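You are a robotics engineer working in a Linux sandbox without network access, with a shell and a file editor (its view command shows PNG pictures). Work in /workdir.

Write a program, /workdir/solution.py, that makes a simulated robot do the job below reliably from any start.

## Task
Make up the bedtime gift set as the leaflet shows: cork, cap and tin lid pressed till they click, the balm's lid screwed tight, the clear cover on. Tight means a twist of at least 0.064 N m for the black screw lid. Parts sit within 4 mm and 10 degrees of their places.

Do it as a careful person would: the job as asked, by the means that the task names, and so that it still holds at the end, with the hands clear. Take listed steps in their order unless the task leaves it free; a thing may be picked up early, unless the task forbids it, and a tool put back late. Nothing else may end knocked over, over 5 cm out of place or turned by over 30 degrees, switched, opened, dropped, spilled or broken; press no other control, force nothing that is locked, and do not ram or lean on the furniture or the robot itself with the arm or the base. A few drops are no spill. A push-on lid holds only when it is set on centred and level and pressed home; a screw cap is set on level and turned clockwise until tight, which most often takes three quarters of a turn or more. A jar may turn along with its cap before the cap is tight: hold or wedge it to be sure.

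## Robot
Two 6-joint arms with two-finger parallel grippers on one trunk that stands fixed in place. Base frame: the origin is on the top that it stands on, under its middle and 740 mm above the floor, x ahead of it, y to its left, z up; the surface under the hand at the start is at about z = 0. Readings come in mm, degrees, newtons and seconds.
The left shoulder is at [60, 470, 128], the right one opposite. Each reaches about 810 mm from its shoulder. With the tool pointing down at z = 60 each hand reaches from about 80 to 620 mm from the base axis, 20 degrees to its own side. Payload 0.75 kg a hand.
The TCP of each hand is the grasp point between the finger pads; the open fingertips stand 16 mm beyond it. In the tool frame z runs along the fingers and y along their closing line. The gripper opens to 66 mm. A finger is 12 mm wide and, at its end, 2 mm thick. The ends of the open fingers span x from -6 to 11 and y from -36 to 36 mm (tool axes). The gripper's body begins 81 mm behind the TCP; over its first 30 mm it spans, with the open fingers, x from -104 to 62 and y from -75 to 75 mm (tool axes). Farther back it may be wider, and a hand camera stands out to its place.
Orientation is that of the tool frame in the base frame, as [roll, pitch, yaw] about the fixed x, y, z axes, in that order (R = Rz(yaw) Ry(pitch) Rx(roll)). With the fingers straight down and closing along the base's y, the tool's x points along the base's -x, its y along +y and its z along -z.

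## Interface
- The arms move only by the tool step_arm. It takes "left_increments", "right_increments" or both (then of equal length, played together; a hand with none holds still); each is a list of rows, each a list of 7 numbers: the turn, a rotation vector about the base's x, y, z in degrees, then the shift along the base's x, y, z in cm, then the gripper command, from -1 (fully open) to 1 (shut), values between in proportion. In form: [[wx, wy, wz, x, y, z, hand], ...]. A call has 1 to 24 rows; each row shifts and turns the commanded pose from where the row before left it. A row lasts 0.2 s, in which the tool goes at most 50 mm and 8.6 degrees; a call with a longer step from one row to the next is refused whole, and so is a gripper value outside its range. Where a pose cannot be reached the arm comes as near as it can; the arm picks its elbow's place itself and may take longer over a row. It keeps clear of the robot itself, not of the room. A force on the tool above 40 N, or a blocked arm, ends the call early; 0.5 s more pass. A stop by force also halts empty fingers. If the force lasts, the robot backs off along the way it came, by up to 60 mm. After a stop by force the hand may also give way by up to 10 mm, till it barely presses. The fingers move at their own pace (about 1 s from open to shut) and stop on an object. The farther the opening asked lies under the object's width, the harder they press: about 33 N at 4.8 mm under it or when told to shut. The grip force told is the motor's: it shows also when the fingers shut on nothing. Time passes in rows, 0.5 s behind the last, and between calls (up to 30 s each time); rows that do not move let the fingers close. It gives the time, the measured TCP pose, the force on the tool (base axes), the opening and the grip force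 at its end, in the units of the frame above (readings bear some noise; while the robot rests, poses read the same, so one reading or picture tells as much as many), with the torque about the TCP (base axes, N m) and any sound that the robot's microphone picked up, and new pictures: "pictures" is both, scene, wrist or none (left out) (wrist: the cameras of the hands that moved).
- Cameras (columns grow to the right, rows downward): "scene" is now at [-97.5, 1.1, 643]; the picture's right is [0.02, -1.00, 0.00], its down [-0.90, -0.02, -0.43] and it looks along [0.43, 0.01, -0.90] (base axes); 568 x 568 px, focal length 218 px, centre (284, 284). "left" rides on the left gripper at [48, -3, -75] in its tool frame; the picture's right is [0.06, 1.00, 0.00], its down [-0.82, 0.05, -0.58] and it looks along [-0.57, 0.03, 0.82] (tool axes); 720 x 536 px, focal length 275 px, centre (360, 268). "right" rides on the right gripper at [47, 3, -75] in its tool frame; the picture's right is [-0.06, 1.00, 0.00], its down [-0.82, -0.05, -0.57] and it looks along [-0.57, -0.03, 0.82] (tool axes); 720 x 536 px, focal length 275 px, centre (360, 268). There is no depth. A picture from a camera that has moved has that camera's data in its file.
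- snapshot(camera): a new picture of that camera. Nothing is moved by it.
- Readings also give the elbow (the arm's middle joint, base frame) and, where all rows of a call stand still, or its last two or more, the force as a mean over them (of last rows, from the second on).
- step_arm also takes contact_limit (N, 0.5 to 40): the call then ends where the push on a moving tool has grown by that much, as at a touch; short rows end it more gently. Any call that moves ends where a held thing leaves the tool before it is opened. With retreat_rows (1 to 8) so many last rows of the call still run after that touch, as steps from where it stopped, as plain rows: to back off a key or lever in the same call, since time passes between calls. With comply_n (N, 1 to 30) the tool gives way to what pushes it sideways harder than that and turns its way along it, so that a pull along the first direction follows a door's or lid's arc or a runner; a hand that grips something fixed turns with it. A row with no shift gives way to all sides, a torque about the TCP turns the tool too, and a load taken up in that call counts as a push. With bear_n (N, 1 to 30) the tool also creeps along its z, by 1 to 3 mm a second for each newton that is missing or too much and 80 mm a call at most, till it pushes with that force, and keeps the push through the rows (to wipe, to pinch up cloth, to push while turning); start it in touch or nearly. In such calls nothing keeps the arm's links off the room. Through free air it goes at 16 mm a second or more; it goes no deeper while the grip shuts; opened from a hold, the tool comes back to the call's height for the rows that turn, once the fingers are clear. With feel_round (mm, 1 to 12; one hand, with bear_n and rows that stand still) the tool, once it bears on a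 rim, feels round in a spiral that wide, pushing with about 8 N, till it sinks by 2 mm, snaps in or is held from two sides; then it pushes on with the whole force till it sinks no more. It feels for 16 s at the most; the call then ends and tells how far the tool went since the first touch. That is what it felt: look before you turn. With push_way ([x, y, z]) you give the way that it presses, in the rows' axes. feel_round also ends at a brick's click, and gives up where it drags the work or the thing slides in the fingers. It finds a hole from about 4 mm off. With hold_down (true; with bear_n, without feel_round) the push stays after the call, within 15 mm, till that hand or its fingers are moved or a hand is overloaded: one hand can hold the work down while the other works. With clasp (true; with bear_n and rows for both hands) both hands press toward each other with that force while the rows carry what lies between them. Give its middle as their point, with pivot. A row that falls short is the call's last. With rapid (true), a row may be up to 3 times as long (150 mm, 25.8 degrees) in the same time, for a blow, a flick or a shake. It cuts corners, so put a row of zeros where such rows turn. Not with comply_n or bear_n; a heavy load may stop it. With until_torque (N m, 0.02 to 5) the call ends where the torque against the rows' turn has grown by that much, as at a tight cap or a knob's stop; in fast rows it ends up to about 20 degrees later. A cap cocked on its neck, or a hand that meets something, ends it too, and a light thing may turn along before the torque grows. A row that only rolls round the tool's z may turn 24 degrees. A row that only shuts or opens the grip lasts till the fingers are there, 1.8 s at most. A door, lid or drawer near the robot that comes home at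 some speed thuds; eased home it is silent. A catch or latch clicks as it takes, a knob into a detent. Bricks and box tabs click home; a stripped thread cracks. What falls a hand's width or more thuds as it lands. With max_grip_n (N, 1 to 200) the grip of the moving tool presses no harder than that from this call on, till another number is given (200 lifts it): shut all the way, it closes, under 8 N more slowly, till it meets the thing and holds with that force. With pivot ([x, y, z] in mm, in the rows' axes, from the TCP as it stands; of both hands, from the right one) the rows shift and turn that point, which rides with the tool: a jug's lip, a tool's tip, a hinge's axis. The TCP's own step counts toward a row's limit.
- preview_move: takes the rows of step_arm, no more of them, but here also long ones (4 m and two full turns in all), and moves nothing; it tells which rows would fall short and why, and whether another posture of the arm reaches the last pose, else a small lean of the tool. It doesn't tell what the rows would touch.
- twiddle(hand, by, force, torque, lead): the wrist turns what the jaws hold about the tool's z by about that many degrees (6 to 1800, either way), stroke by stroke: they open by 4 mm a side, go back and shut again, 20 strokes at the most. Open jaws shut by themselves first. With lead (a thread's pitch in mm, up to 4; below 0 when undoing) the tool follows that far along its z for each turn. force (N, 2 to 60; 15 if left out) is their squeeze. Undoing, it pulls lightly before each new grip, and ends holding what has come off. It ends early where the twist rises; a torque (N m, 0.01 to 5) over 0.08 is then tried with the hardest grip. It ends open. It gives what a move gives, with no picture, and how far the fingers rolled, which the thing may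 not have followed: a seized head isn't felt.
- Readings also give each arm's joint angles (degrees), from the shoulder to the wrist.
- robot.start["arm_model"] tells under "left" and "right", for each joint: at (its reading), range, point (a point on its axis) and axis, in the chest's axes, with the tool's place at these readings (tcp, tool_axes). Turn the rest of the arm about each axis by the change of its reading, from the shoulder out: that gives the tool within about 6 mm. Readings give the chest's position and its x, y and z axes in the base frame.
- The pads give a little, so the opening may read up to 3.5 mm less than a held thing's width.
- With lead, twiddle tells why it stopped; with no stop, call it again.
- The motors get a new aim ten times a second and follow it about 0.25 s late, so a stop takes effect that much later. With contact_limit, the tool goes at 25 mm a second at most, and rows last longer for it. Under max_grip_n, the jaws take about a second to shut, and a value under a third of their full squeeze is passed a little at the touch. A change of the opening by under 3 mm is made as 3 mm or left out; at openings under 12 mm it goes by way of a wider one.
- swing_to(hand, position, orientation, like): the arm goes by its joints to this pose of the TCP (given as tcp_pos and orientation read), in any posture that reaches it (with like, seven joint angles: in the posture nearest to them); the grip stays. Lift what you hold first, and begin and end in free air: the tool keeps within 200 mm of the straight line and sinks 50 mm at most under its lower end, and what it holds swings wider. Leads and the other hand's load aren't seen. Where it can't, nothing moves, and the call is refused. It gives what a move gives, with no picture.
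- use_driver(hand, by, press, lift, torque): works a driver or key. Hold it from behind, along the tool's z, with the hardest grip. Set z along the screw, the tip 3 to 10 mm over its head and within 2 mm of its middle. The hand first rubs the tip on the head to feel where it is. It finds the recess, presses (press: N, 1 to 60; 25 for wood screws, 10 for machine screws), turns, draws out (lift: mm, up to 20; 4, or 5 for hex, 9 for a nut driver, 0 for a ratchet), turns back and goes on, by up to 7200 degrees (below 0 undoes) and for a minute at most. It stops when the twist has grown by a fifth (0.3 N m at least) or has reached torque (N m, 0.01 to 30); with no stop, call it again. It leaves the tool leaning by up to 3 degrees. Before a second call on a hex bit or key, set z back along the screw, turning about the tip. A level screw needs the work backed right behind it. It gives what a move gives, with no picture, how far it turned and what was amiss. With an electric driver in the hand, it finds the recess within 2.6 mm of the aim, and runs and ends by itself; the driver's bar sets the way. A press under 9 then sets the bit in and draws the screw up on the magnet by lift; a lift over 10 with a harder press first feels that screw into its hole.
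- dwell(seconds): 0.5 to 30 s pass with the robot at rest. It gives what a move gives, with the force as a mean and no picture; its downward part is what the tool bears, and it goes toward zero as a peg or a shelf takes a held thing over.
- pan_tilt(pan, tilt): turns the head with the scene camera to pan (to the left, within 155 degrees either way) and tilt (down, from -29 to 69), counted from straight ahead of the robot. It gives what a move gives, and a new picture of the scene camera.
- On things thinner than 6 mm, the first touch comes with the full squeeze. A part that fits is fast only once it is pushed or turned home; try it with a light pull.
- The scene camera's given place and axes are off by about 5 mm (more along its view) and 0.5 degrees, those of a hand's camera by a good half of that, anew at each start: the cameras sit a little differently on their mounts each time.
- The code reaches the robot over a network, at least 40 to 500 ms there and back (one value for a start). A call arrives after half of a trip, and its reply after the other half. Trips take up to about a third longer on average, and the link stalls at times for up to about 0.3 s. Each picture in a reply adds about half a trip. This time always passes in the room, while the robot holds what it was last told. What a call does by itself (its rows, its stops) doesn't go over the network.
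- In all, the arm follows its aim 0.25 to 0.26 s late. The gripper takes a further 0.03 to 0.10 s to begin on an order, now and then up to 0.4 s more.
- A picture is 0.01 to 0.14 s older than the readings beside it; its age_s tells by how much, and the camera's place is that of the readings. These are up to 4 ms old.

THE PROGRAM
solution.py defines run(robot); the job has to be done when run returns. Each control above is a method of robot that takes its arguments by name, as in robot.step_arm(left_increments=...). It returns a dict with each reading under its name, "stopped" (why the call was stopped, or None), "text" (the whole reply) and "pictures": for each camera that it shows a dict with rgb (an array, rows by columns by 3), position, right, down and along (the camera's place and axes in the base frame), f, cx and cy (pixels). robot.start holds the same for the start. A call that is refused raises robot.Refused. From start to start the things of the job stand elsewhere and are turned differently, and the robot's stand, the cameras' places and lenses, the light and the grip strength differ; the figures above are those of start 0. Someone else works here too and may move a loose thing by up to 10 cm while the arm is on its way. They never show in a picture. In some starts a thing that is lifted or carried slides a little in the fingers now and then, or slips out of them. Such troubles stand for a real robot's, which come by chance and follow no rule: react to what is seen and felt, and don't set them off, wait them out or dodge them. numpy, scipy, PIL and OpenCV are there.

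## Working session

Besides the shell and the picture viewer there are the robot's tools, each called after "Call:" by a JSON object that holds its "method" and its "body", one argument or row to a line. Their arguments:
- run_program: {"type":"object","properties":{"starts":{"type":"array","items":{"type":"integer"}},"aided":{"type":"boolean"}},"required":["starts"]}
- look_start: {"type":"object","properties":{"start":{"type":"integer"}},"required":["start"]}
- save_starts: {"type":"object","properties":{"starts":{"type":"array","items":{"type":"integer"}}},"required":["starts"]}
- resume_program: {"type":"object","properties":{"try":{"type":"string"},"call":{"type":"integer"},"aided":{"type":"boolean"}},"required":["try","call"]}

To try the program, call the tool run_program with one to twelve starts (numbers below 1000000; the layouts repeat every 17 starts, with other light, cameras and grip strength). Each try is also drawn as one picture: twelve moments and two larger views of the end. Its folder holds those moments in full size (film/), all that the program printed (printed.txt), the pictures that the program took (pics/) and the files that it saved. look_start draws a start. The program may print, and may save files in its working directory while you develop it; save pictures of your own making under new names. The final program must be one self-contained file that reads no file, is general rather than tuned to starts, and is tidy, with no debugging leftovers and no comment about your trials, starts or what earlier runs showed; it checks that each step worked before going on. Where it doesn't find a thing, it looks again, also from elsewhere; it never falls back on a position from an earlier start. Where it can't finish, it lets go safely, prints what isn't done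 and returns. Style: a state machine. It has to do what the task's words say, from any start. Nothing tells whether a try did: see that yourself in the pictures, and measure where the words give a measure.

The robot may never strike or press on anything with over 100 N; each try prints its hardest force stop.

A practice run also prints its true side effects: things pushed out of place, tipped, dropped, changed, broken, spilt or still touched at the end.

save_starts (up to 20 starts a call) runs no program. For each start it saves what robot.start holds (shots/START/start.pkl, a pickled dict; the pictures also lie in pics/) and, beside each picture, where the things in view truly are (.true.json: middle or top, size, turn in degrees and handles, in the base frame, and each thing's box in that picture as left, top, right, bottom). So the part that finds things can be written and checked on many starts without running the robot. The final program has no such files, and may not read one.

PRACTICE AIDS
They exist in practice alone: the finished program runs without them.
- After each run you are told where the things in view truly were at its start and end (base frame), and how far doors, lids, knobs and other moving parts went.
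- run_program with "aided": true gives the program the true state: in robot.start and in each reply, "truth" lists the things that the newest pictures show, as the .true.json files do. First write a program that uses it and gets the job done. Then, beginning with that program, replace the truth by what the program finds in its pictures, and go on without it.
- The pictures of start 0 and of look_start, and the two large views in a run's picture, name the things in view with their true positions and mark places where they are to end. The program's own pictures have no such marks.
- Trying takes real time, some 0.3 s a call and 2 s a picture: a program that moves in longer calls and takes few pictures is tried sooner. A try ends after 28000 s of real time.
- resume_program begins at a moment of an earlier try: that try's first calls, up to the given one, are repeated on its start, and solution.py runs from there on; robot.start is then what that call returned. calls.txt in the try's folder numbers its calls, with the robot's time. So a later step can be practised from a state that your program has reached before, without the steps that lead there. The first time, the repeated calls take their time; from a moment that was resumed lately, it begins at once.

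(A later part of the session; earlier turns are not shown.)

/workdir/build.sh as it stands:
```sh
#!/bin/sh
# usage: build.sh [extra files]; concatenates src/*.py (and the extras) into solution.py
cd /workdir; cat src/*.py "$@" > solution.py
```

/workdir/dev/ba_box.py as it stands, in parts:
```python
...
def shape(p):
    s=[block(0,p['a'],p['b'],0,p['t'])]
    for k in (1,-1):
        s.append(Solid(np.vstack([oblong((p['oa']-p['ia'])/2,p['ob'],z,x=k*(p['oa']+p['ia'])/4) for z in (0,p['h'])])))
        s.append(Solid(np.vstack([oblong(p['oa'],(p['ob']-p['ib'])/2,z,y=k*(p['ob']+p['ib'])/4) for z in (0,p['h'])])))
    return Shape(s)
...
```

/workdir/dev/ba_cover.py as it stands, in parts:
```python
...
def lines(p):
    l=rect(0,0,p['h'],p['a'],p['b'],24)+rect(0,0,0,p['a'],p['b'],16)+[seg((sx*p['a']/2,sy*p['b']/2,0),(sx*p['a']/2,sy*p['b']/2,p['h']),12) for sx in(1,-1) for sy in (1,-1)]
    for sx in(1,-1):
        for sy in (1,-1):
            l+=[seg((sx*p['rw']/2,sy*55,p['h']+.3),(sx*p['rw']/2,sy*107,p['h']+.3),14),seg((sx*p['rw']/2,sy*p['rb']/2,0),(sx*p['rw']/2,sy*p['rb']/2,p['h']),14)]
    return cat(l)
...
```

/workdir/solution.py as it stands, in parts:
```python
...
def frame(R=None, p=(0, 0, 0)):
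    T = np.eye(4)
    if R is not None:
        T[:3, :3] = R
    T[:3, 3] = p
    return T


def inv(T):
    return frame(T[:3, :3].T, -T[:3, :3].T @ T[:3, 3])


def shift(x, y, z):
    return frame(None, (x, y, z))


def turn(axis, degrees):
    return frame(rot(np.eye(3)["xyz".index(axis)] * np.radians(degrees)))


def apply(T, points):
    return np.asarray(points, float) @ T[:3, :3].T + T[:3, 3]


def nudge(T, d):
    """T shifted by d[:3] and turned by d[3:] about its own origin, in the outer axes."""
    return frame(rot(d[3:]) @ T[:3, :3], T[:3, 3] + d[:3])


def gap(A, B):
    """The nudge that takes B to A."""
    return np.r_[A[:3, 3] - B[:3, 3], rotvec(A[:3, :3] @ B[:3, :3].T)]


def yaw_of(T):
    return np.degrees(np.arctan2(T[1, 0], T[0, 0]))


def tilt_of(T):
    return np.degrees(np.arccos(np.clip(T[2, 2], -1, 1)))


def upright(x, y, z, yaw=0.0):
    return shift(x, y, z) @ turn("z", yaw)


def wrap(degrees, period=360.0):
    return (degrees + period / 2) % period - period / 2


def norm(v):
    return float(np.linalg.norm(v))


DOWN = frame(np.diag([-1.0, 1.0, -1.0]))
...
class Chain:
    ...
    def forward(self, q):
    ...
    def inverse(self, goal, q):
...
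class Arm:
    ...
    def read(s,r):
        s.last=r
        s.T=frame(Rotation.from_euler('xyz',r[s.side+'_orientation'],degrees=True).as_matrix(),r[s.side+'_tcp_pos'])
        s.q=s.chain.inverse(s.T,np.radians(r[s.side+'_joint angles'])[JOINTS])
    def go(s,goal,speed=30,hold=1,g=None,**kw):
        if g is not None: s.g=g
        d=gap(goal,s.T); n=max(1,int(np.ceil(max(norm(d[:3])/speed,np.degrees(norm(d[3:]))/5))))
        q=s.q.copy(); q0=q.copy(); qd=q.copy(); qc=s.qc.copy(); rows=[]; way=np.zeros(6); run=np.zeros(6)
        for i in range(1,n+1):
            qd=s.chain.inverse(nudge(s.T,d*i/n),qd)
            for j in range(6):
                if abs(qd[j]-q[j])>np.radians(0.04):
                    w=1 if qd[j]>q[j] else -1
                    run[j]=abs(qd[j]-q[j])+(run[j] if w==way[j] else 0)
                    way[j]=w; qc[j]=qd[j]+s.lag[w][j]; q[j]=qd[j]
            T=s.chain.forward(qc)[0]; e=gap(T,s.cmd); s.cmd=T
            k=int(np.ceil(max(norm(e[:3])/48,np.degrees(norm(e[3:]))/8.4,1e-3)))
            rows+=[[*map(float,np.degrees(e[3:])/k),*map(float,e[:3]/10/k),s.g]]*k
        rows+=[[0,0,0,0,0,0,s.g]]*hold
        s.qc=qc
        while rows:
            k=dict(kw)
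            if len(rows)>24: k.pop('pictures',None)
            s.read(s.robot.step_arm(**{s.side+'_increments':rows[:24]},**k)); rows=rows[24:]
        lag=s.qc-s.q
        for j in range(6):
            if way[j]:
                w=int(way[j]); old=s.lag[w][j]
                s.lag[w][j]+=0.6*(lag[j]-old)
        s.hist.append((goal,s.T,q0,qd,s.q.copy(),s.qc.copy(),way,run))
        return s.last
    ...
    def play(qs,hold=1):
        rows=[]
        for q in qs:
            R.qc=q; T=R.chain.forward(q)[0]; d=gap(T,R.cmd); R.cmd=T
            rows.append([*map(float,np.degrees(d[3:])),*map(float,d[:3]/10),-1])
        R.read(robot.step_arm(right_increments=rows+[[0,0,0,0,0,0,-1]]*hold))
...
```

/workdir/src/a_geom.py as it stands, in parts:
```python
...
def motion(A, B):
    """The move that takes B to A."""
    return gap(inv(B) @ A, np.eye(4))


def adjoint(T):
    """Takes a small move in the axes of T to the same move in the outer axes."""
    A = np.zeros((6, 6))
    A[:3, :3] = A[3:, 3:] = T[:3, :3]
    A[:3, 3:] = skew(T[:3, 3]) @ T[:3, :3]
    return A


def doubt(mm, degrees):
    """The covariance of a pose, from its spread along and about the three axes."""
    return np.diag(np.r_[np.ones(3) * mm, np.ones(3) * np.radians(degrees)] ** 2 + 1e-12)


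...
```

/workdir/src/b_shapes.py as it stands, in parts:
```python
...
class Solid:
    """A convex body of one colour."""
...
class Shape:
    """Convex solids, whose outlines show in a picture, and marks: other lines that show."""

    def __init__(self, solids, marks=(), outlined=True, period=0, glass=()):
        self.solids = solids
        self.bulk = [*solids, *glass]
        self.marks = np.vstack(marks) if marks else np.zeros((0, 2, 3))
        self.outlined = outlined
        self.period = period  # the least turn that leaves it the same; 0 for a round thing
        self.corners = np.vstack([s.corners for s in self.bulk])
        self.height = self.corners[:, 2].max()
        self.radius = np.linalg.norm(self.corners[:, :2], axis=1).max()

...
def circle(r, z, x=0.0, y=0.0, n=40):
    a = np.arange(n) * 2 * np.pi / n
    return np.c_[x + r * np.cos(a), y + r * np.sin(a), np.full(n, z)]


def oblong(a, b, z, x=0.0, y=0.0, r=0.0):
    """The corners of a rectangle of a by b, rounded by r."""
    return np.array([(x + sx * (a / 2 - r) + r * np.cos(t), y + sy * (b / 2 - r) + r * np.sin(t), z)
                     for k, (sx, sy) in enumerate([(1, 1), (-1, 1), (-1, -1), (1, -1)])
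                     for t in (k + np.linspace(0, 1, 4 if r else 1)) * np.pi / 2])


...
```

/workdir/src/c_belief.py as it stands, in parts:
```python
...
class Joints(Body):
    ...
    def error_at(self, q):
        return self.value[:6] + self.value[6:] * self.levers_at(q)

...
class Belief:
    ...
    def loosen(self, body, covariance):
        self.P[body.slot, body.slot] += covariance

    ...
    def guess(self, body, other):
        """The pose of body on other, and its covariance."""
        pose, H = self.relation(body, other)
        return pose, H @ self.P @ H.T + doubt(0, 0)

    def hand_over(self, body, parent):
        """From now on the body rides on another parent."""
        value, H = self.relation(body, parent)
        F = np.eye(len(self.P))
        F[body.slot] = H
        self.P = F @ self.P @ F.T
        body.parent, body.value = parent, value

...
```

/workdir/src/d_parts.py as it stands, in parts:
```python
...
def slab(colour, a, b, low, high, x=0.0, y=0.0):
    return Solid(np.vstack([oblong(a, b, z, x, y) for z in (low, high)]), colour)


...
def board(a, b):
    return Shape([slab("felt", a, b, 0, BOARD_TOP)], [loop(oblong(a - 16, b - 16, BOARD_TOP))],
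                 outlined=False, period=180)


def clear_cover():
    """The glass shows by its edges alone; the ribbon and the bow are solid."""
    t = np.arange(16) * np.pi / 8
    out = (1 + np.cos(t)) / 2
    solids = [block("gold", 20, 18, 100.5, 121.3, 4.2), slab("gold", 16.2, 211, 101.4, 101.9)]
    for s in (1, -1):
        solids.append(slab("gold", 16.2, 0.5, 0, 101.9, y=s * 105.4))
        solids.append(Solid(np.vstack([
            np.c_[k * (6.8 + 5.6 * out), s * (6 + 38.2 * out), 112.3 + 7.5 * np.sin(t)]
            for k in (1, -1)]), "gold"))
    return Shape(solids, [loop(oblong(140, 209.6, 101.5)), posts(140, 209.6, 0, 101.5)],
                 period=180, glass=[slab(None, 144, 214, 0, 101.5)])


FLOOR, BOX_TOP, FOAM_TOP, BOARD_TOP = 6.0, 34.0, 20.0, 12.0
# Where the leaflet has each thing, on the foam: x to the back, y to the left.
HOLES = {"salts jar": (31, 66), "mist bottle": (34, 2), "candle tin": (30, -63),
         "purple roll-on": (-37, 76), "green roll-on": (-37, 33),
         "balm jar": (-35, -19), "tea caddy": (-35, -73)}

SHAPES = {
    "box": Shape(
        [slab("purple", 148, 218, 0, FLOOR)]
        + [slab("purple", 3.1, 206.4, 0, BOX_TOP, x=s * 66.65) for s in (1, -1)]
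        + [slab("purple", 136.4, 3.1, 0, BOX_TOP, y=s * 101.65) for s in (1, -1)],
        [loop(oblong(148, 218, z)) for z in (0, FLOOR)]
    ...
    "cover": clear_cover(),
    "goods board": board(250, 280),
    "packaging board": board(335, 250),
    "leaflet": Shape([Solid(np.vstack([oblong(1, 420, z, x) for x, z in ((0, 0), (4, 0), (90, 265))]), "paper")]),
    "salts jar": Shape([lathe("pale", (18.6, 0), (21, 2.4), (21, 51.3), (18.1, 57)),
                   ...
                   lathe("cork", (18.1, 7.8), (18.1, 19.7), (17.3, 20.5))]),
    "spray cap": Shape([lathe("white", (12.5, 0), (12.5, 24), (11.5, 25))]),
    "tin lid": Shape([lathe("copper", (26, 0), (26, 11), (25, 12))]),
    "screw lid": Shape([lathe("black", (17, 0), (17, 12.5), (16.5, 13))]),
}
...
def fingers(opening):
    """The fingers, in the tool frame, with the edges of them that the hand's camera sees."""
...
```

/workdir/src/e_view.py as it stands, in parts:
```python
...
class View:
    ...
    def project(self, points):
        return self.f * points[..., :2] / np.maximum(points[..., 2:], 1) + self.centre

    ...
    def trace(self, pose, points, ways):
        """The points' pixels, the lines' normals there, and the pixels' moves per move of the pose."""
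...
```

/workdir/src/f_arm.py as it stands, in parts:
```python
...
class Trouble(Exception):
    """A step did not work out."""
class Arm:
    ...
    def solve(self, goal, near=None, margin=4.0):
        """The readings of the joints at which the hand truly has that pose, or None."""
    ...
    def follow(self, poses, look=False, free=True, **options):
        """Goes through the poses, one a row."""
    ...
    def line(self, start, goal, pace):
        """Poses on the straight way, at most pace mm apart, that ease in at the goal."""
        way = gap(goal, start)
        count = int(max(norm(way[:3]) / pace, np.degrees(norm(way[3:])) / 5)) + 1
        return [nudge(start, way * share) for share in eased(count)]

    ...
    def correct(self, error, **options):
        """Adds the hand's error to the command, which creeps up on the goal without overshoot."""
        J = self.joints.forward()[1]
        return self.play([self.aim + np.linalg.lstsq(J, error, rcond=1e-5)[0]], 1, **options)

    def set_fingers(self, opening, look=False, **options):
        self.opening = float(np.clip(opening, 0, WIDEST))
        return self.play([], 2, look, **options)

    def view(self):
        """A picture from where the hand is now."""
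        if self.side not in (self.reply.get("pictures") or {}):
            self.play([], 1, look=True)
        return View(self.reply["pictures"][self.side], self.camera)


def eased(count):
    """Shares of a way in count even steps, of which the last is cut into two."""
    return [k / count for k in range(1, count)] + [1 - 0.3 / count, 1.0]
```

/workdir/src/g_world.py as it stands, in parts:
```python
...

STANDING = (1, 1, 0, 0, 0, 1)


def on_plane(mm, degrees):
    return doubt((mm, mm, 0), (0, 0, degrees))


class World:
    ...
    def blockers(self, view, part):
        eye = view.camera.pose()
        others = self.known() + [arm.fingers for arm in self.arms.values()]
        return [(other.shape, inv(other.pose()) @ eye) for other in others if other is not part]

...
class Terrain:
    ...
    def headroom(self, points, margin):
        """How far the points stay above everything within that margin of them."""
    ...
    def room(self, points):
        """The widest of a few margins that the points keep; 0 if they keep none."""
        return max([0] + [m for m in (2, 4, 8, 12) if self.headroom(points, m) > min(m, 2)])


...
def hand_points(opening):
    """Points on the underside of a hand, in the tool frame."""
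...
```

```bash
cd /workdir; python - <<'E'
s=open('/workdir/src/b_shapes.py').read()
s=s.replace("period=0, glass=()):","period=0, bulk=None):").replace("self.bulk = [*solids, *glass]","self.bulk = bulk or solids  # what the hands have to keep clear of")
open('/workdir/src/b_shapes.py','w').write(s)
s=open('/workdir/src/d_parts.py').read()
s=s.replace("glass=[slab(None, 144, 214, 0, 101.5)]","bulk=solids + [slab(None, 144, 214, 0, 101.5)]")
s=s.replace("board(250, 280)","board(280, 250)")
s=s.replace('''Shape([Solid(np.vstack([oblong(1, 420, z, x) for x, z in ((0, 0), (4, 0), (90, 265))]), "paper")]),''','''Shape(
        [Solid(np.vstack([oblong(1, 420, z, x) for x, z in ((0, 0), (3, 0), (153, 264))]), "paper")],
        period=360, bulk=[slab(None, 17, 420, 0, 29.5 * k + 25, x=17 * k + 8) for k in range(9)]),''')
open('/workdir/src/d_parts.py','w').write(s)
s=open('/workdir/src/g_world.py').read()
s=s.replace("STANDING = (1, 1, 0, 0, 0, 1)\n\n\n","")
open('/workdir/src/g_world.py','w').write(s)
E
cat > src/h_plan.py <<'E'


# ---------------------------------------------------------------- choosing grips and ways

PAD = 3.0  # the middle of the finger pads, along the tool's x
ALL_ROUND = range(-180, 180, 15)
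SQUARE = (0, 90, 180, -90)


class Fit:
    """Where a part belongs, and how it is held on its way there.

    It ends at place on its host, which it first meets entry mm above that. The fingers close on
    the point, depth mm beyond the TCP; widths gives the opening for each yaw that the hand may have.
    """

    def __init__(self, host, place, entry, point, widths, depth=10.0, force=20, spare=16):
        self.host, self.place, self.entry = host, shift(*place), entry
        self.point, self.widths, self.depth = point, widths, depth
        self.force, self.spare = force, spare


def in_foam(name, height, widths):
    if not isinstance(widths, dict):
        widths = dict.fromkeys(ALL_ROUND, widths)
    return Fit("foam", (*HOLES[name], 0), FOAM_TOP, (0, 0, height), widths)


def on_top(host, place, entry, height, width):
    return Fit(host, (0, 0, place), entry, (0, 0, height), dict.fromkeys(ALL_ROUND, width), 12.5, 200)


FITS = {
    "foam": Fit("box", (0, 0, FLOOR), BOX_TOP - FLOOR, (32.7, 31.5, 10.5), {2.7: 26, -177.3: 26},
                force=12, spare=18),
    "salts jar": in_foam("salts jar", 36, 42),
    "mist bottle": in_foam("mist bottle", 48, 32),
    "candle tin": in_foam("candle tin", 32, 50),
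    "tea caddy": in_foam("tea caddy", 40, {0: 28, 180: 28, 90: 40, -90: 40}),
    "balm jar": in_foam("balm jar", 31, dict.fromkeys(SQUARE, 36)),
    "green roll-on": in_foam("green roll-on", 52, 21.5),
    "purple roll-on": in_foam("purple roll-on", 52, 21.5),
    "tin lid": on_top("candle tin", 41.3, 6.7, 7.5, 52),
    "spray cap": on_top("mist bottle", 72.4, 10, 13, 25),
    "cork": on_top("salts jar", 56.2, 7.8, 14.5, 36),
    "screw lid": on_top("balm jar", 37.2, 7.3, 7.5, 34),
    "cover": Fit("box", (0, 0, FLOOR), BOX_TOP - FLOOR, (0, 0, 110.5), {90: 20, -90: 20},
                 force=200, spare=20),
}


def raised(pose, height):
    return shift(0, 0, height) @ pose


def underside(shape):
    """Points that stand for the shape when it is carried over other things."""
    low, high = shape.corners.min(0), shape.corners.max(0)
    if shape.radius < 40:
        return shape.corners
    return np.array([(x, y, 0) for x in np.linspace(low[0], high[0], 9)
                     for y in np.linspace(low[1], high[1], 13)])


class Plan:
    """hold: the hand's pose on the part; spin: the part's yaw in its place."""

    def __init__(self, hold, spin, width):
        self.hold, self.spin, self.width = hold, spin, width


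def plan_transfer(world, arm, part):
    fit = FITS[part.name]
    terrain = world.terrain(part)
    seat = world.parts[fit.host].pose() @ fit.place
    period = part.shape.period or 15
    options = []
    for yaw, width in fit.widths.items():
        for lean in (0,) if part.name == "screw lid" else (0, 7, 14, 21, 28, 35, -7, -14, -21, -28):
            pad = 1.5 if part.name == "screw lid" else PAD
            hold = upright(*fit.point, yaw) @ turn("y", -lean) @ DOWN @ shift(-pad, 0, -fit.depth)
            pick = part.pose() @ hold
            at_pick = terrain.room(apply(pick, hand_points(min(width + fit.spare, WIDEST))))
            if not at_pick or arm.chain.stretch(raised(pick, 90)) > 0.985:
                continue
            for spin in wrap(np.arange(0, 360, period)):
                place = seat @ turn("z", spin) @ hold
                stretch = arm.chain.stretch(raised(place, fit.entry + 40))
                if stretch > 0.985:
                    continue
                at_place = terrain.room(apply(place, hand_points(width + 8)))
                if at_place:
                    labelled = fit.host == "foam"
                    cost = (abs(lean) / 7 + 12 / at_pick + 12 / at_place + 60 * max(0, stretch - 0.94)
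                            + labelled * (5 * (spin != 0) + abs(spin) / 45))
                    options.append((cost + sum(0.7 * awkward(arm, p) for p in (pick, place)),
                                    pick, place, Plan(hold, spin, width)))
    for cost, pick, place, plan in sorted(options, key=lambda o: o[0])[:60]:
        if all(arm.solve(pose, margin=10) is not None for pose in (pick, place)):
            note("plan", part.name, "cost", cost, "yaw", yaw_of(pick @ DOWN), yaw_of(place @ DOWN), "lean", tilt_of(pick @ DOWN), "spin", plan.spin, "stretch", arm.chain.stretch(place))  #D
            return plan
    raise Trouble(f"no grip on the {part.name} leaves room for the hand")


def awkward(arm, pose):
    """0 with the hand's camera on the side of the shoulder, 2 with it on the far side."""
    out = pose[:2, 3] - arm.chain.shoulder[:2]
    return 1 + pose[:2, 0] @ out / norm(out) / max(norm(pose[:2, 0]), 0.3)


def within_reach(arm, pose):
    """The pose, with the fingers leaning outward if the arm is too short otherwise."""
    out = np.r_[pose[:2, 3] - arm.chain.shoulder[:2], 0]
    lean = np.r_[0, 0, 0, np.cross(out, (0, 0, 1)) / norm(out) * np.radians(2)]
    for _ in range(25):
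        if arm.chain.stretch(pose) < 0.988:
            break
        pose = nudge(pose, lean)
    return pose


def route(world, arm, goal):
    """Poses that lead up, over everything in the way and down to the goal."""
    start, end = arm.pose(), arm.solve(goal)
    if end is None:
        raise Trouble(f"the {arm.side} arm cannot reach where it has to go")
    first, last = (q + arm.joints.error_at(q) for q in (arm.q, end))
    way = gap(goal, start)
    turned = max(norm(way[3:]), abs((last - first)[[0, 5]] @ (1, -1)) if abs(last[5] - first[5]) > 2 else 0)
    count = int(max(norm(way[:2]) / 36, np.degrees(turned) / 7)) + 1
    shares = np.array([0] + eased(count))
    poses = [frame(arm.chain.forward(first + (last - first) * s)[0][:3, :3], start[:3, 3] + way[:3] * s)
             for s in shares]
    points = hand_points(round(max(arm.width, arm.opening)))
    if arm.load:
        points = np.vstack([points, apply(arm.load.value, underside(arm.load.shape))])
    terrain = world.terrain(arm.load)
    needed = np.array([p[2, 3] + max(0, 16 - terrain.headroom(apply(p, points), 18)) for p in poses])
    heights = np.minimum(np.maximum.accumulate(needed), np.maximum.accumulate(needed[::-1])[::-1])
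    heights = np.maximum(heights, np.maximum(np.r_[heights[0], heights[:-1]], np.r_[heights[1:], heights[-1]]) - 12)
    heights = np.max(heights[:, None] - 30 * np.abs(np.subtract.outer(*[np.arange(len(poses))] * 2)), axis=0)
    over = [within_reach(arm, raised(p, h - p[2, 3])) for p, h in zip(poses, heights)]
    up = arm.line(start, over[0], 22) if heights[0] > start[2, 3] + 2 else []
    down = arm.line(over[-1], goal, 22) if heights[-1] > goal[2, 3] + 2 else [goal]
    return up + over[1:] + down
E
cat > dev/trace.py <<'E'


# ---------------------------------------------------------------- DEV
import pickle, time
np.set_printoptions(precision=2, suppress=True, linewidth=200, sign=' ')
DEV = dict(calls=0, t=0, shots={}, n=0)
TRUE = {'box':'purple gift box base','foam':'pink foam insert','salts jar':'bath salts jar','mist bottle':'pillow mist bottle','candle tin':'travel candle tin','purple roll-on':'purple roll-on oil','green roll-on':'green roll-on oil','balm jar':'square balm jar','tea caddy':'teal tea caddy','cork':'cork stopper','spray cap':'white spray cap','tin lid':'copper tin lid','screw lid':'black screw lid','cover':'clear gift cover','goods board':'gift goods board','packaging board':'gift packaging board','leaflet':'gift set leaflet'}


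def note(*a):
    f = lambda x: f'{x:.2f}' if isinstance(x, (float, np.floating)) else str(x)
    with open('log.txt', 'a') as o:
        o.write(f"{DEV['calls']:3d} {DEV['t']:5.0f} " + ' '.join(map(f, a)) + '\n')


def deg6(d):
    return np.r_[d[:3], np.degrees(d[3:])]


def trace_fit(world, view, part, m, extra, good):
    pose = world.belief.guess(part, view.camera)[0]
    note(f"   fit {part.name} {'ok' if good else 'BAD'} s{m.support:.2f} n{m.count} u{m.surprise:.0f}", 'wide' if np.any(extra) else '', deg6(motion(m.pose, pose)))
    trace_draw(world, view, part, m.pose, good)


def trace_draw(world, view, part, pose, good):
    if not hasattr(view, 'canvas'):
        view.canvas = cv2.resize((255 * (view.rgb / 255.) ** .75).astype(np.uint8)[..., ::-1], None, fx=2, fy=2, interpolation=cv2.INTER_CUBIC)
        DEV['n'] += 1
        view.file = f"v{DEV['calls']:03d}_{DEV['n'] % 10}.jpg"
    pts = view.lines(part.shape, pose, world.blockers(view, part))[0]
    for u in view.project(apply(pose, pts)) * 2 + .5:
        cv2.circle(view.canvas, tuple(np.int32(u * 16)), 16, (0, 255, 0) if good else (0, 0, 255), -1, cv2.LINE_AA, 4)
    cv2.imwrite(view.file, view.canvas, [cv2.IMWRITE_JPEG_QUALITY, 85])


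class Spy:
    def __init__(s, robot):
        s.r = robot; s.start = robot.start; s.Refused = robot.Refused; s.truth = {}; s.see(robot.start)

    def see(s, r):
        for t in r.get('truth') or []:
            s.truth[t['name']] = t
        DEV['t'] = r.get('time_s', DEV['t'])

    def __getattr__(s, name):
        f = getattr(s.r, name)
        def g(*a, **k):
            r = f(*a, **k); DEV['calls'] += 1; s.see(r)
            with open('replies.pkl', 'ab') as o:
                pickle.dump((DEV['calls'], name, k, {q: v for q, v in r.items() if q != 'pictures'}), o)
            odd = {q: v for q, v in r.items() if v and not q.startswith(('left_', 'right_', 'chest', 'head')) and q not in ('pictures', 'text', 'truth', 'time_s', 'taken')}
            if odd:
                note('!!', name, odd)
            return r
        return g

    def told(s, name):
        t = s.truth.get(TRUE[name])
        return t and (t['centre'], t['yaw'], t['tilt'], t['foot_top_z'])

    def pose(s, name):
        t = s.truth.get(TRUE[name])
        return t and upright(*t['centre'][:2], t['foot_top_z'][0], wrap(t['yaw'] + 90, 180)) @ shift(-96.5 * (name == 'leaflet'), 0, 0)


def checkpoint(job, tag=''):
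    arms = list(job.world.arms.values()); keep = [job.world.robot] + [a.reply for a in arms]
    job.world.robot = None
    for a in arms:
        a.robot = None; a.reply = {k: v for k, v in a.reply.items() if k != 'pictures'}
    class P(pickle.Pickler):
        def reducer_override(self, o):
            return NotImplemented
        def persistent_id(self, o):
            if isinstance(o, type) and globals().get(o.__name__) is o: return 'class', o.__name__
            for n, sh in SHAPES.items():
                if o is sh: return 'shape', n
            if isinstance(o, Shape): return 'fingers', 66
    import copyreg, io
    b = io.BytesIO(); P(b, 1).dump((job, DEV['calls']))
    open(f"state{DEV['calls']:03d}.pkl", 'wb').write(b.getvalue())
    job.world.robot = keep[0]
    for a, r in zip(arms, keep[1:]):
        a.robot = keep[0]; a.reply = r
    note('CHECKPOINT', tag)


def restore(data, robot):
    import io
    class U(pickle.Unpickler):
        def persistent_load(self, p):
            return globals()[p[1]] if p[0] == 'class' else SHAPES[p[1]] if p[0] == 'shape' else fingers(66)
    job, DEV['calls'] = U(io.BytesIO(data)).load()
    job.world.robot = robot
    for a in job.world.arms.values():
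        a.robot = robot; a.fingers.shape = fingers(round(a.width))
    return job
E
cat > dev/exp1.py <<'E'


class Job:
    def __init__(self, robot):
        self.world = World(robot)

    def seed(self):
        w = self.world
        for n, p in w.parts.items():
            T = w.robot.pose(n)
            if T is not None and p.value is None:
                w.belief.put(p, None, T, doubt((2, 2, .2), (.05, .05, 1)))

    def travel(self, arm, goal, look=True):
        if arm.follow(route(self.world, arm, goal), look):
            raise Trouble('stopped on the way')

    def pick(self, arm, part):
        w, fit = self.world, FITS[part.name]
        self.plan = plan = plan_transfer(w, arm, part)
        arm.opening = min(plan.width + fit.spare, WIDEST)
        over = part.shape.height - fit.point[2] + 7 + 25
        for attempt in range(3):
            self.travel(arm, raised(part.pose() @ plan.hold, over + 20 * attempt))
            v = arm.view()
            w.fit(v, w.parts['goods board' if arm.side == 'right' else 'foam'])
            if w.fit(v, part, on_plane(5, 5)):
                break
            note('truth', w.robot.told(part.name)); w.belief.put(part, None, w.robot.pose(part.name), doubt((3, 3, .2), (.05, .05, 2)))
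        goal = lambda: part.pose() @ plan.hold
        arm.go(goal(), 12, look=True)
        w.fit(arm.view(), part)
        for k in range(3):
            e = gap(goal(), arm.pose()); note('grip err', deg6(e))
            if norm(e[:3]) < 1.2: break
            arm.correct(e)
        before = arm.pose()
        w.belief.hand_over(part, arm.hand)
        arm.set_fingers(0, look=True, max_grip_n=fit.force)
        for k in range(4):
            width = arm.width
            if k and abs(width - last) < .3: break
            last = width; arm.set_fingers(0, look=True)
        note('closed', arm.width, 'of', plan.width, 'force', arm.reply[arm.side + '_gripper_force'], 'hand moved', deg6(motion(arm.pose(), before)))
        if abs(arm.width - plan.width) > 8:
            w.belief.hand_over(part, None); arm.set_fingers(66); raise Trouble('missed')
        A = adjoint(inv(part.value) @ shift(PAD, 0, fit.depth))
        w.belief.loosen(part, A @ doubt((.6, 2, .6), (1.5, 1.5, 3 * bool(part.shape.period))) @ A.T)
        arm.load = part
        w.fit(arm.view(), part)
        note('in hand vs plan', deg6(motion(inv(part.value), plan.hold)))
        arm.go(raised(arm.pose(), 30), 8, look=True)
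        w.belief.loosen(part, A @ doubt(.3, 1) @ A.T)
        w.fit(arm.view(), part, A @ doubt(3, 6) @ A.T)
        note('in hand vs plan', deg6(motion(inv(part.value), plan.hold)), 'width', arm.width, w.robot.told(part.name))

    def seat(self, part):
        fit = FITS[part.name]
        return self.world.parts[fit.host].pose() @ fit.place @ turn('z', self.plan.spin)

    def hand_goal(self, part, h):
        return raised(self.seat(part), h) @ inv(part.value)

    def off(self, part):
        return deg6(gap(part.pose(), self.seat(part)))

    def look(self, arm, part):
        w, v = self.world, arm.view()
        host = w.parts[FITS[part.name].host]; chain = []
        while isinstance(host, Part):
            chain.insert(0, host); host = host.parent
        for p in chain:
            w.fit(v, p, *([on_plane(6, 3)] if p.name == 'box' else []))
        if arm.load:
            A = adjoint(inv(part.value) @ shift(PAD, 0, 10))
            w.belief.loosen(part, A @ doubt(.1, .2) @ A.T)
            w.fit(v, part, A @ doubt(3, 6) @ A.T)

    def press(self, arm, q, point, force, **kw):
        T, J = arm.joints.forward()
        torque = J.T @ np.r_[0, 0, -force, np.cross(point - T[:3, 3], (0, 0, -force))]
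        aim = q + arm.bias + torque / STIFFNESS + PLAY * np.tanh(torque / STIFFNESS / PLAY)
        return arm.play([arm.aim + (aim - arm.aim) * s for s in (.33, .67, 1)], 2, **kw)

    def place(self, arm, part):
        w, fit = self.world, FITS[part.name]; host = w.parts[fit.host]; side = arm.side
        self.travel(arm, within_reach(arm, self.hand_goal(part, fit.entry + 30)))
        self.look(arm, part)
        arm.go(self.hand_goal(part, fit.entry + 5), 7, look=True)
        self.look(arm, part)
        for k in range(6):
            o = self.off(part); note('hover', o)
            if norm(o[:2]) < .5 and o[2] < fit.entry + 6.5 and (not part.shape.period or abs(o[5]) < (.3 if part.shape.radius > 50 else 1)): break
            e = gap(self.hand_goal(part, min(o[2], fit.entry + 4)), arm.pose())
            arm.correct(e)
        arm.follow([self.hand_goal(part, h) for h in np.linspace(o[2], fit.entry - 5, 7)[1:]], look=True, free=False)
        o = self.off(part); note('entered?', o, 'entry', fit.entry, arm.reply[side + '_force'])
        self.look(arm, part); o = self.off(part); note('seen', o)
        if o[2] > fit.entry - 2.5 and fit.entry > 15:
            arm.follow([self.hand_goal(part, h) for h in np.linspace(fit.entry - 5, fit.entry - 14, 5)[1:]], look=True, free=False)
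            o = self.off(part); note('harder', o); self.look(arm, part); o = self.off(part); note('seen', o)
        if o[2] > fit.entry - 2.5 and fit.entry > 15:
            r = w.robot.step_arm(**{side + '_increments': [[0, 0, 0, 0, 0, 0, 1]] * 3}, bear_n=8, feel_round=4, push_way=[0, 0, -1], pictures='wrist')
            arm.read(r); note('FEEL', r['text'][:330].replace('\n', ' | ')); note('felt', self.off(part)); self.look(arm, part); o = self.off(part); note('seen', o)
            arm.command, arm.aim = arm.reading, arm.q
        arm.follow([self.hand_goal(part, h) for h in np.linspace(o[2], -5, 8)[1:]], look=True, free=False)
        note('down', self.off(part), arm.reply[side + '_force']); self.look(arm, part); note('seen', self.off(part), w.robot.told(part.name))
        if fit.entry < 15 and part.name != 'screw lid':
            q = arm.q.copy()
            for force in (5, 10, 16, 22, 28, 34):
                stop = self.press(arm, q, part.pose()[:3, 3], force, look=True)
                note('press', force, self.off(part), arm.reply[side + '_force'], w.robot.told(part.name))
                if stop or 'click' in arm.reply['text']: note(arm.reply['text'][:200].replace('\n', ' | ')); break
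            self.press(arm, arm.q.copy(), part.pose()[:3, 3], 0, look=True)
            note('eased', self.off(part)); self.look(arm, part); note('seen', self.off(part))
        if part.name == 'screw lid':
            for k in range(2):
                r = w.robot.twiddle(hand=side, by=540, force=20, torque=.1, lead=2)
                arm.read(r); note('TWIDDLE', r['text'][:500].replace('\n', ' | '), self.off(part))
                if 'rose' in r['text'] or 'tight' in r['text']: break
            arm.command, arm.aim = arm.reading, arm.q
        w.belief.hand_over(part, host); arm.load = None
        arm.set_fingers(self.plan.width + 10); arm.set_fingers(self.plan.width + 10)
        w.belief.put(part, host, fit.place @ turn('z', self.plan.spin), doubt((.6, .6, .5), (1, 1, 1.5)))
        w.belief.loosen(w.parts['box'], on_plane(1, .5))
        arm.go(within_reach(arm, raised(arm.pose(), part.shape.height - fit.point[2] + 35)), 12, look=True)
        self.look(arm, part); w.fit(arm.view(), part, doubt((2, 2, 10), (5, 5, 3)))
        note('RESULT', part.name, self.off(part), w.robot.told(part.name), 'box', w.robot.told('box'))


def park(job, arm):
    s = 1 if arm.side == 'left' else -1
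    job.travel(arm, upright(330, 400 * s, 260, -15 * s) @ DOWN); job.seed()


def run(robot):
    robot = Spy(robot); job = Job(robot); w = job.world; L, R = w.arms['left'], w.arms['right']
    job.seed()
    for a in (L, R):
        v = a.view(); w.fit(v, a.fingers); w.fit(v, w.parts['box'])
    v = R.view()
    for n in ('goods board', 'tin lid', 'balm jar'):
        if w.parts[n].value is not None: w.fit(v, w.parts[n])
    park(job, R); v = R.view(); w.fit(v, w.parts['goods board'])
    job.travel(L, within_reach(L, upright(*w.parts['box'].pose()[:2, 3] + (0, 40), 170, -60) @ DOWN)); w.fit(L.view(), w.parts['box']); job.seed()
    last = L
    for name in ['foam', 'salts jar', 'mist bottle', 'candle tin', 'tin lid', 'spray cap', 'cork', 'tea caddy', 'balm jar', 'screw lid', 'green roll-on', 'purple roll-on', 'cover']:
        arm = L if name in ('foam', 'cover') else R
        if arm is not last: park(job, last)
        last = arm; job.seed(); checkpoint(job, name)
        try:
            job.pick(arm, w.parts[name]); checkpoint(job, 'held')
            job.place(arm, w.parts[name])
        except Trouble as e:
            note('TROUBLE', name, e); print('trouble', name, e); return
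        if name == STOP: break
    park(job, last)


STOP = 'cover'
E
./build.sh dev/trace.py dev/exp1.py; cat > dev/fake.py <<'E'
"""kinematic dry run of solution.py: no pictures of use, truth from the saved start"""
import sys,pickle,json,glob,os,numpy as np
G={}; exec(compile(open('/workdir/solution.py').read(),'solution.py','exec'),G)
globals().update({k:v for k,v in G.items() if not k.startswith('__')})
class Fake:
    class Refused(Exception): pass
    def __init__(s,n):
        s.start=pickle.load(open(f'/workdir/shots/{n}/start.pkl','rb'))
        s.start['truth']=list({t['name']:t for f in glob.glob(f'/workdir/shots/{n}/pics/000_*.true.json') for t in json.load(open(f))['things']}.values())
        names=[t['name'] for t in s.start['truth']]
        if 'gift goods board' not in names: s.start['truth'].append(dict(name='gift goods board',centre=[325,-360,6],yaw=-90,tilt=0,foot_top_z=[0,12]))
        s.r=dict(s.start); s.ch={a:Chain(s.start,a) for a in('left','right')}; s.q={a:s.ch[a].at.copy() for a in s.ch}; s.T={a:s.ch[a].forward(s.q[a])[0] for a in s.ch}; s.t=0; s.shut=30
    def step_arm(s,**k):
        for a in s.ch:
            rows=k.get(a+'_increments')
            if not rows: continue
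            assert 1<=len(rows)<=24
            for r in rows:
                assert norm(r[:3])<=8.6 and norm(r[3:6])<=5 and -1<=r[6]<=1
                s.T[a]=nudge(s.T[a],np.r_[np.array(r[3:6])*10,np.radians(r[:3])]); q=s.ch[a].inverse(s.T[a],s.q[a]); s.q[a]=s.q[a] if q is None else q
            s.t+=.2*len(rows)+.9; T=s.ch[a].forward(s.q[a])[0]
            s.r[a+'_tcp_pos']=T[:3,3].tolist(); s.r[a+'_orientation']=Rotation.from_matrix(T[:3,:3]).as_euler('xyz',degrees=True).tolist()
            s.r[a+'_joint angles']=np.insert(np.degrees(s.q[a]),2,0).tolist(); s.r[a+'_grip_width']=(1-r[6])*33 or s.shut
        s.r['time_s']=s.t; s.r.pop('arm_model',0); return dict(s.r)
    def twiddle(s,**k): return dict(s.r)
G['PLAY'][:]=1e-9
G['World'].fit=lambda *a,**k:True
G['Arm'].view=lambda s:None
os.makedirs('/tmp/fake',exist_ok=True); os.chdir('/tmp/fake')
for n in map(int,sys.argv[1:]):
    open('log.txt','w'); f=Fake(n); old=plan_transfer
    def pt(w,a,p,**k): r=old(w,a,p,**k); f.shut=r.width; return r
    G['plan_transfer']=pt; t=time.process_time(); G['DEV']['calls']=0
    G['run'](f); print(n,'sim',round(f.t),'cpu',round(time.process_time()-t),'calls',G['DEV']['calls'])
E
python dev/fake.py 0 && grep -E "plan .* cost|TROUBLE" /tmp/fake/log.txt
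```

```text
0 sim 399 cpu 14 calls 184
  2     5 plan foam cost 5.77 yaw -15.30 10.70 lean 7.00 spin 0.00 stretch 0.95
 15    38 plan salts jar cost 2.66 yaw 21.00 38.00 lean 0.00 spin 0.00 stretch 0.91
 27    64 plan mist bottle cost 2.05 yaw 36.00 53.00 lean 0.00 spin 0.00 stretch 0.84
 39    91 plan candle tin cost 2.51 yaw 36.00 53.00 lean 0.00 spin 0.00 stretch 0.76
 51   116 plan tin lid cost 4.23 yaw -9.00 53.00 lean 0.00 spin 45.00 stretch 0.77
 70   155 plan spray cap cost 4.01 yaw 36.00 53.00 lean 0.00 spin 0.00 stretch 0.86
 89   193 plan cork cost 2.94 yaw 21.00 53.00 lean 0.00 spin 15.00 stretch 0.93
108   233 plan tea caddy cost 2.38 yaw -15.00 8.00 lean 0.00 spin 0.00 stretch 0.68
120   260 plan balm jar cost 9.67 yaw 89.00 98.00 lean 14.00 spin 0.00 stretch 0.67
132   287 plan screw lid cost 4.02 yaw 36.00 53.00 lean 0.00 spin 0.00 stretch 0.75
146   312 plan green roll-on cost 2.02 yaw 36.00 53.00 lean 0.00 spin 0.00 stretch 0.81
158   337 plan purple roll-on cost 2.19 yaw 51.00 68.00 lean 0.00 spin 0.00 stretch 0.87
171   368 plan cover cost 6.69 yaw -108.00 -82.00 lean 28.00 spin 0.00 stretch 0.88
```

```bash
cd /workdir
(python dev/fake.py 1 2 3 4 5 6 7 8 9 10 11 12 13 14 15 16 > tmp/fake.txt 2>&1 &)
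```

```text
(no output)
```

Call:
{"method": "run_program", "body": {
  "starts": [0,1,2,13],
  "aided": true
}}

```text
start 0: the program ran to its end; ended at 295 s after 139 calls; force stops 2, the hardest at 45 N; side effects: none; picture: runs/009_start0/film.png
truly, at the start (base frame, mm): purple gift box base middle [304.0, -73.0, 17.0], turned -82.0 degrees; pink foam insert middle [242.0, 387.0, 22.0], turned -108.0 degrees; bath salts jar middle [410.0, -458.0, 44.0], turned -99.0 degrees; pillow mist bottle middle [424.0, -374.0, 57.0], turned -99.0 degrees; travel candle tin middle [432.0, -294.0, 36.0], turned -99.0 degrees; purple roll-on oil middle [276.0, -441.0, 47.0], turned -99.0 degrees; green roll-on oil middle [369.0, -274.0, 47.0], turned -99.0 degrees; square balm jar middle [350.0, -402.0, 35.0], turned -91.0 degrees; teal tea caddy middle [359.0, -336.0, 42.0], turned -105.0 degrees; clear gift cover middle [401.0, 334.0, 73.0], turned -108.0 degrees; cork stopper middle [212.0, -425.0, 22.0], turned 81.0 degrees; white spray cap middle [231.0, -312.0, 25.0], turned 81.0 degrees; copper tin lid middle [304.0, -268.0, 18.0], turned 81.0 degrees; black screw lid middle [283.0, -366.0, 19.0], turned 81.0 degrees; gift goods board middle [325.0, -358.0, 6.0], turned -99.0 degrees; gift set leaflet middle [604.0, -33.0, 133.0], turned -90.0 degrees
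truly, at the end (base frame, mm): purple gift box base middle [312.0, -79.0, 17.0], turned -78.0 degrees; pink foam insert middle [313.0, -78.0, 16.0], turned -77.0 degrees; bath salts jar middle [329.0, -8.0, 38.0], turned -78.0 degrees; pillow mist bottle middle [346.0, -69.0, 51.0], turned -79.0 degrees; travel candle tin middle [356.0, -132.0, 30.0], turned -75.0 degrees; purple roll-on oil middle [276.0, -446.0, 47.0], turned -99.0 degrees; green roll-on oil middle [368.0, -278.0, 47.0], turned -99.0 degrees; square balm jar middle [350.0, -406.0, 35.0], turned -91.0 degrees; teal tea caddy middle [358.0, -340.0, 42.0], turned -105.0 degrees; clear gift cover middle [401.0, 334.0, 73.0], turned -108.0 degrees; cork stopper middle [215.0, -429.0, 22.0], turned 73.0 degrees; white spray cap middle [347.0, -69.0, 89.0], turned 101.0 degrees; copper tin lid middle [356.0, -132.0, 52.0], turned -180.0 degrees; black screw lid middle [283.0, -371.0, 19.0], turned 81.0 degrees; gift goods board middle [325.0, -362.0, 6.0], turned -99.0 degrees; gift packaging board middle [325.0, 360.0, 6.0], turned -108.0 degrees
trouble cork missed

start 1: the program ran to its end; ended at 263 s after 139 calls; force stops 2, the hardest at 40 N; side effects: none; picture: runs/009_start1/film.png
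truly, at the start (base frame, mm): purple gift box base middle [303.0, 38.0, 17.0], turned -108.0 degrees; pink foam insert middle [237.0, 341.0, 22.0], turned -96.0 degrees; bath salts jar middle [433.0, -424.0, 44.0], turned -83.0 degrees; pillow mist bottle middle [423.0, -339.0, 57.0], turned -83.0 degrees; travel candle tin middle [409.0, -260.0, 36.0], turned -83.0 degrees; purple roll-on oil middle [300.0, -445.0, 47.0], turned -83.0 degrees; green roll-on oil middle [343.0, -258.0, 47.0], turned -83.0 degrees; square balm jar middle [361.0, -387.0, 35.0], turned -75.0 degrees; teal tea caddy middle [351.0, -321.0, 42.0], turned -89.0 degrees; clear gift cover middle [405.0, 324.0, 73.0], turned -96.0 degrees; cork stopper middle [235.0, -447.0, 22.0], turned 97.0 degrees; white spray cap middle [221.0, -333.0, 25.0], turned 97.0 degrees; copper tin lid middle [279.0, -271.0, 18.0], turned 97.0 degrees; black screw lid middle [286.0, -371.0, 19.0], turned 97.0 degrees; gift set leaflet middle [593.0, -53.0, 133.0], turned -90.0 degrees; gift packaging board middle [325.0, 332.0, 6.0], turned -96.0 degrees
truly, at the end (base frame, mm): purple gift box base middle [311.0, 41.0, 17.0], turned -109.0 degrees; pink foam insert middle [311.0, 41.0, 16.0], turned -109.0 degrees; bath salts jar middle [362.0, 94.0, 38.0], turned -107.0 degrees; pillow mist bottle middle [344.0, 30.0, 51.0], turned -101.0 degrees; travel candle tin middle [319.0, -30.0, 30.0], turned -107.0 degrees; purple roll-on oil middle [302.0, -449.0, 47.0], turned -83.0 degrees; green roll-on oil middle [343.0, -263.0, 47.0], turned -82.0 degrees; square balm jar middle [362.0, -391.0, 35.0], turned -75.0 degrees; teal tea caddy middle [351.0, -325.0, 42.0], turned -88.0 degrees; clear gift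 cover middle [405.0, 324.0, 73.0], turned -96.0 degrees; cork stopper middle [237.0, -453.0, 22.0], turned 97.0 degrees; white spray cap middle [324.0, 10.0, 39.0], turned 141.0 degrees; copper tin lid middle [319.0, -30.0, 52.0], turned 152.0 degrees; black screw lid middle [287.0, -376.0, 19.0], turned 97.0 degrees; gift goods board middle [325.0, -356.0, 6.0], turned -83.0 degrees; gift packaging board middle [325.0, 332.0, 6.0], turned -96.0 degrees
trouble cork missed

start 2: the program ran to its end; ended at 30 s after 14 calls; force stops 0; side effects: none; picture: runs/009_start2/film.png
truly, at the start (base frame, mm): purple gift box base middle [291.0, -63.0, 17.0], turned -96.0 degrees; pink foam insert middle [235.0, 236.0, 22.0], turned -90.0 degrees; bath salts jar middle [443.0, -425.0, 44.0], turned -84.0 degrees; pillow mist bottle middle [435.0, -341.0, 57.0], turned -84.0 degrees; travel candle tin middle [422.0, -262.0, 36.0], turned -84.0 degrees; purple roll-on oil middle [309.0, -444.0, 47.0], turned -84.0 degrees; green roll-on oil middle [356.0, -258.0, 47.0], turned -84.0 degrees; square balm jar middle [371.0, -387.0, 35.0], turned -76.0 degrees; teal tea caddy middle [362.0, -321.0, 42.0], turned -90.0 degrees; clear gift cover middle [403.0, 236.0, 73.0], turned -90.0 degrees; cork stopper middle [244.0, -445.0, 22.0], turned 96.0 degrees; white spray cap middle [233.0, -331.0, 25.0], turned 96.0 degrees; copper tin lid middle [292.0, -269.0, 18.0], turned 96.0 degrees; black screw lid middle [297.0, -369.0, 19.0], turned 96.0 degrees; gift goods board middle [335.0, -351.0, 6.0], turned -84.0 degrees; gift packaging board middle [323.0, 236.0, 6.0], turned -90.0 degrees
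truly, at the end (base frame, mm): purple gift box base middle [291.0, -63.0, 17.0], turned -96.0 degrees; pink foam insert middle [254.0, 257.0, 22.0], turned -94.0 degrees; bath salts jar middle [443.0, -425.0, 44.0], turned -84.0 degrees; pillow mist bottle middle [435.0, -341.0, 57.0], turned -84.0 degrees; travel candle tin middle [422.0, -262.0, 36.0], turned -84.0 degrees; purple roll-on oil middle [309.0, -444.0, 47.0], turned -84.0 degrees; green roll-on oil middle [356.0, -258.0, 47.0], turned -84.0 degrees; square balm jar middle [371.0, -387.0, 35.0], turned -76.0 degrees; teal tea caddy middle [362.0, -321.0, 42.0], turned -90.0 degrees; clear gift cover middle [403.0, 236.0, 73.0], turned -90.0 degrees; cork stopper middle [244.0, -445.0, 22.0], turned 96.0 degrees; white spray cap middle [233.0, -331.0, 25.0], turned 96.0 degrees; copper tin lid middle [292.0, -269.0, 18.0], turned 96.0 degrees; black screw lid middle [297.0, -369.0, 19.0], turned 96.0 degrees; gift packaging board middle [323.0, 236.0, 6.0], turned -90.0 degrees; gift goods board middle [335.0, -351.0, 6.0], turned -84.0 degrees
trouble foam missed

start 13: the program ran to its end; ended at 246 s after 140 calls; force stops 3, the hardest at 41 N; side effects: none; picture: runs/009_start13/film.png
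truly, at the start (base frame, mm): purple gift box base middle [263.0, 58.0, 17.0], turned -76.0 degrees; pink foam insert middle [245.0, 347.0, 22.0], turned -89.0 degrees; bath salts jar middle [438.0, -460.0, 44.0], turned -92.0 degrees; pillow mist bottle middle [441.0, -375.0, 57.0], turned -92.0 degrees; travel candle tin middle [439.0, -295.0, 36.0], turned -92.0 degrees; purple roll-on oil middle [303.0, -461.0, 47.0], turned -92.0 degrees; green roll-on oil middle [374.0, -283.0, 47.0], turned -92.0 degrees; square balm jar middle [372.0, -413.0, 35.0], turned -84.0 degrees; teal tea caddy middle [372.0, -346.0, 42.0], turned -97.0 degrees; clear gift cover middle [413.0, 351.0, 73.0], turned -89.0 degrees; cork stopper middle [239.0, -454.0, 22.0], turned 88.0 degrees; white spray cap middle [242.0, -339.0, 25.0], turned 88.0 degrees; copper tin lid middle [309.0, -286.0, 18.0], turned 88.0 degrees; black screw lid middle [301.0, -386.0, 19.0], turned 88.0 degrees; gift set leaflet middle [574.0, -14.0, 133.0], turned -90.0 degrees; gift goods board middle [341.0, -372.0, 6.0], turned -92.0 degrees
truly, at the end (base frame, mm): purple gift box base middle [267.0, 43.0, 17.0], turned -80.0 degrees; pink foam insert middle [267.0, 42.0, 16.0], turned -80.0 degrees; bath salts jar middle [267.0, 98.0, 58.0], turned -77.0 degrees; pillow mist bottle middle [303.0, 86.0, 42.0], turned 171.0 degrees; travel candle tin middle [309.0, -15.0, 30.0], turned -76.0 degrees; purple roll-on oil middle [303.0, -462.0, 47.0], turned -92.0 degrees; green roll-on oil middle [374.0, -284.0, 47.0], turned -92.0 degrees; square balm jar middle [372.0, -414.0, 35.0], turned -84.0 degrees; teal tea caddy middle [372.0, -347.0, 42.0], turned -97.0 degrees; clear gift cover middle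 [413.0, 351.0, 73.0], turned -89.0 degrees; cork stopper middle [252.0, -457.0, 22.0], turned 51.0 degrees; white spray cap middle [274.0, 32.0, 39.0], turned 119.0 degrees; copper tin lid middle [302.0, 4.0, 50.0], turned 48.0 degrees; black screw lid middle [301.0, -386.0, 19.0], turned 88.0 degrees; gift goods board middle [341.0, -373.0, 6.0], turned -92.0 degrees; gift packaging board middle [333.0, 349.0, 6.0], turned -89.0 degrees
trouble cork missed
```

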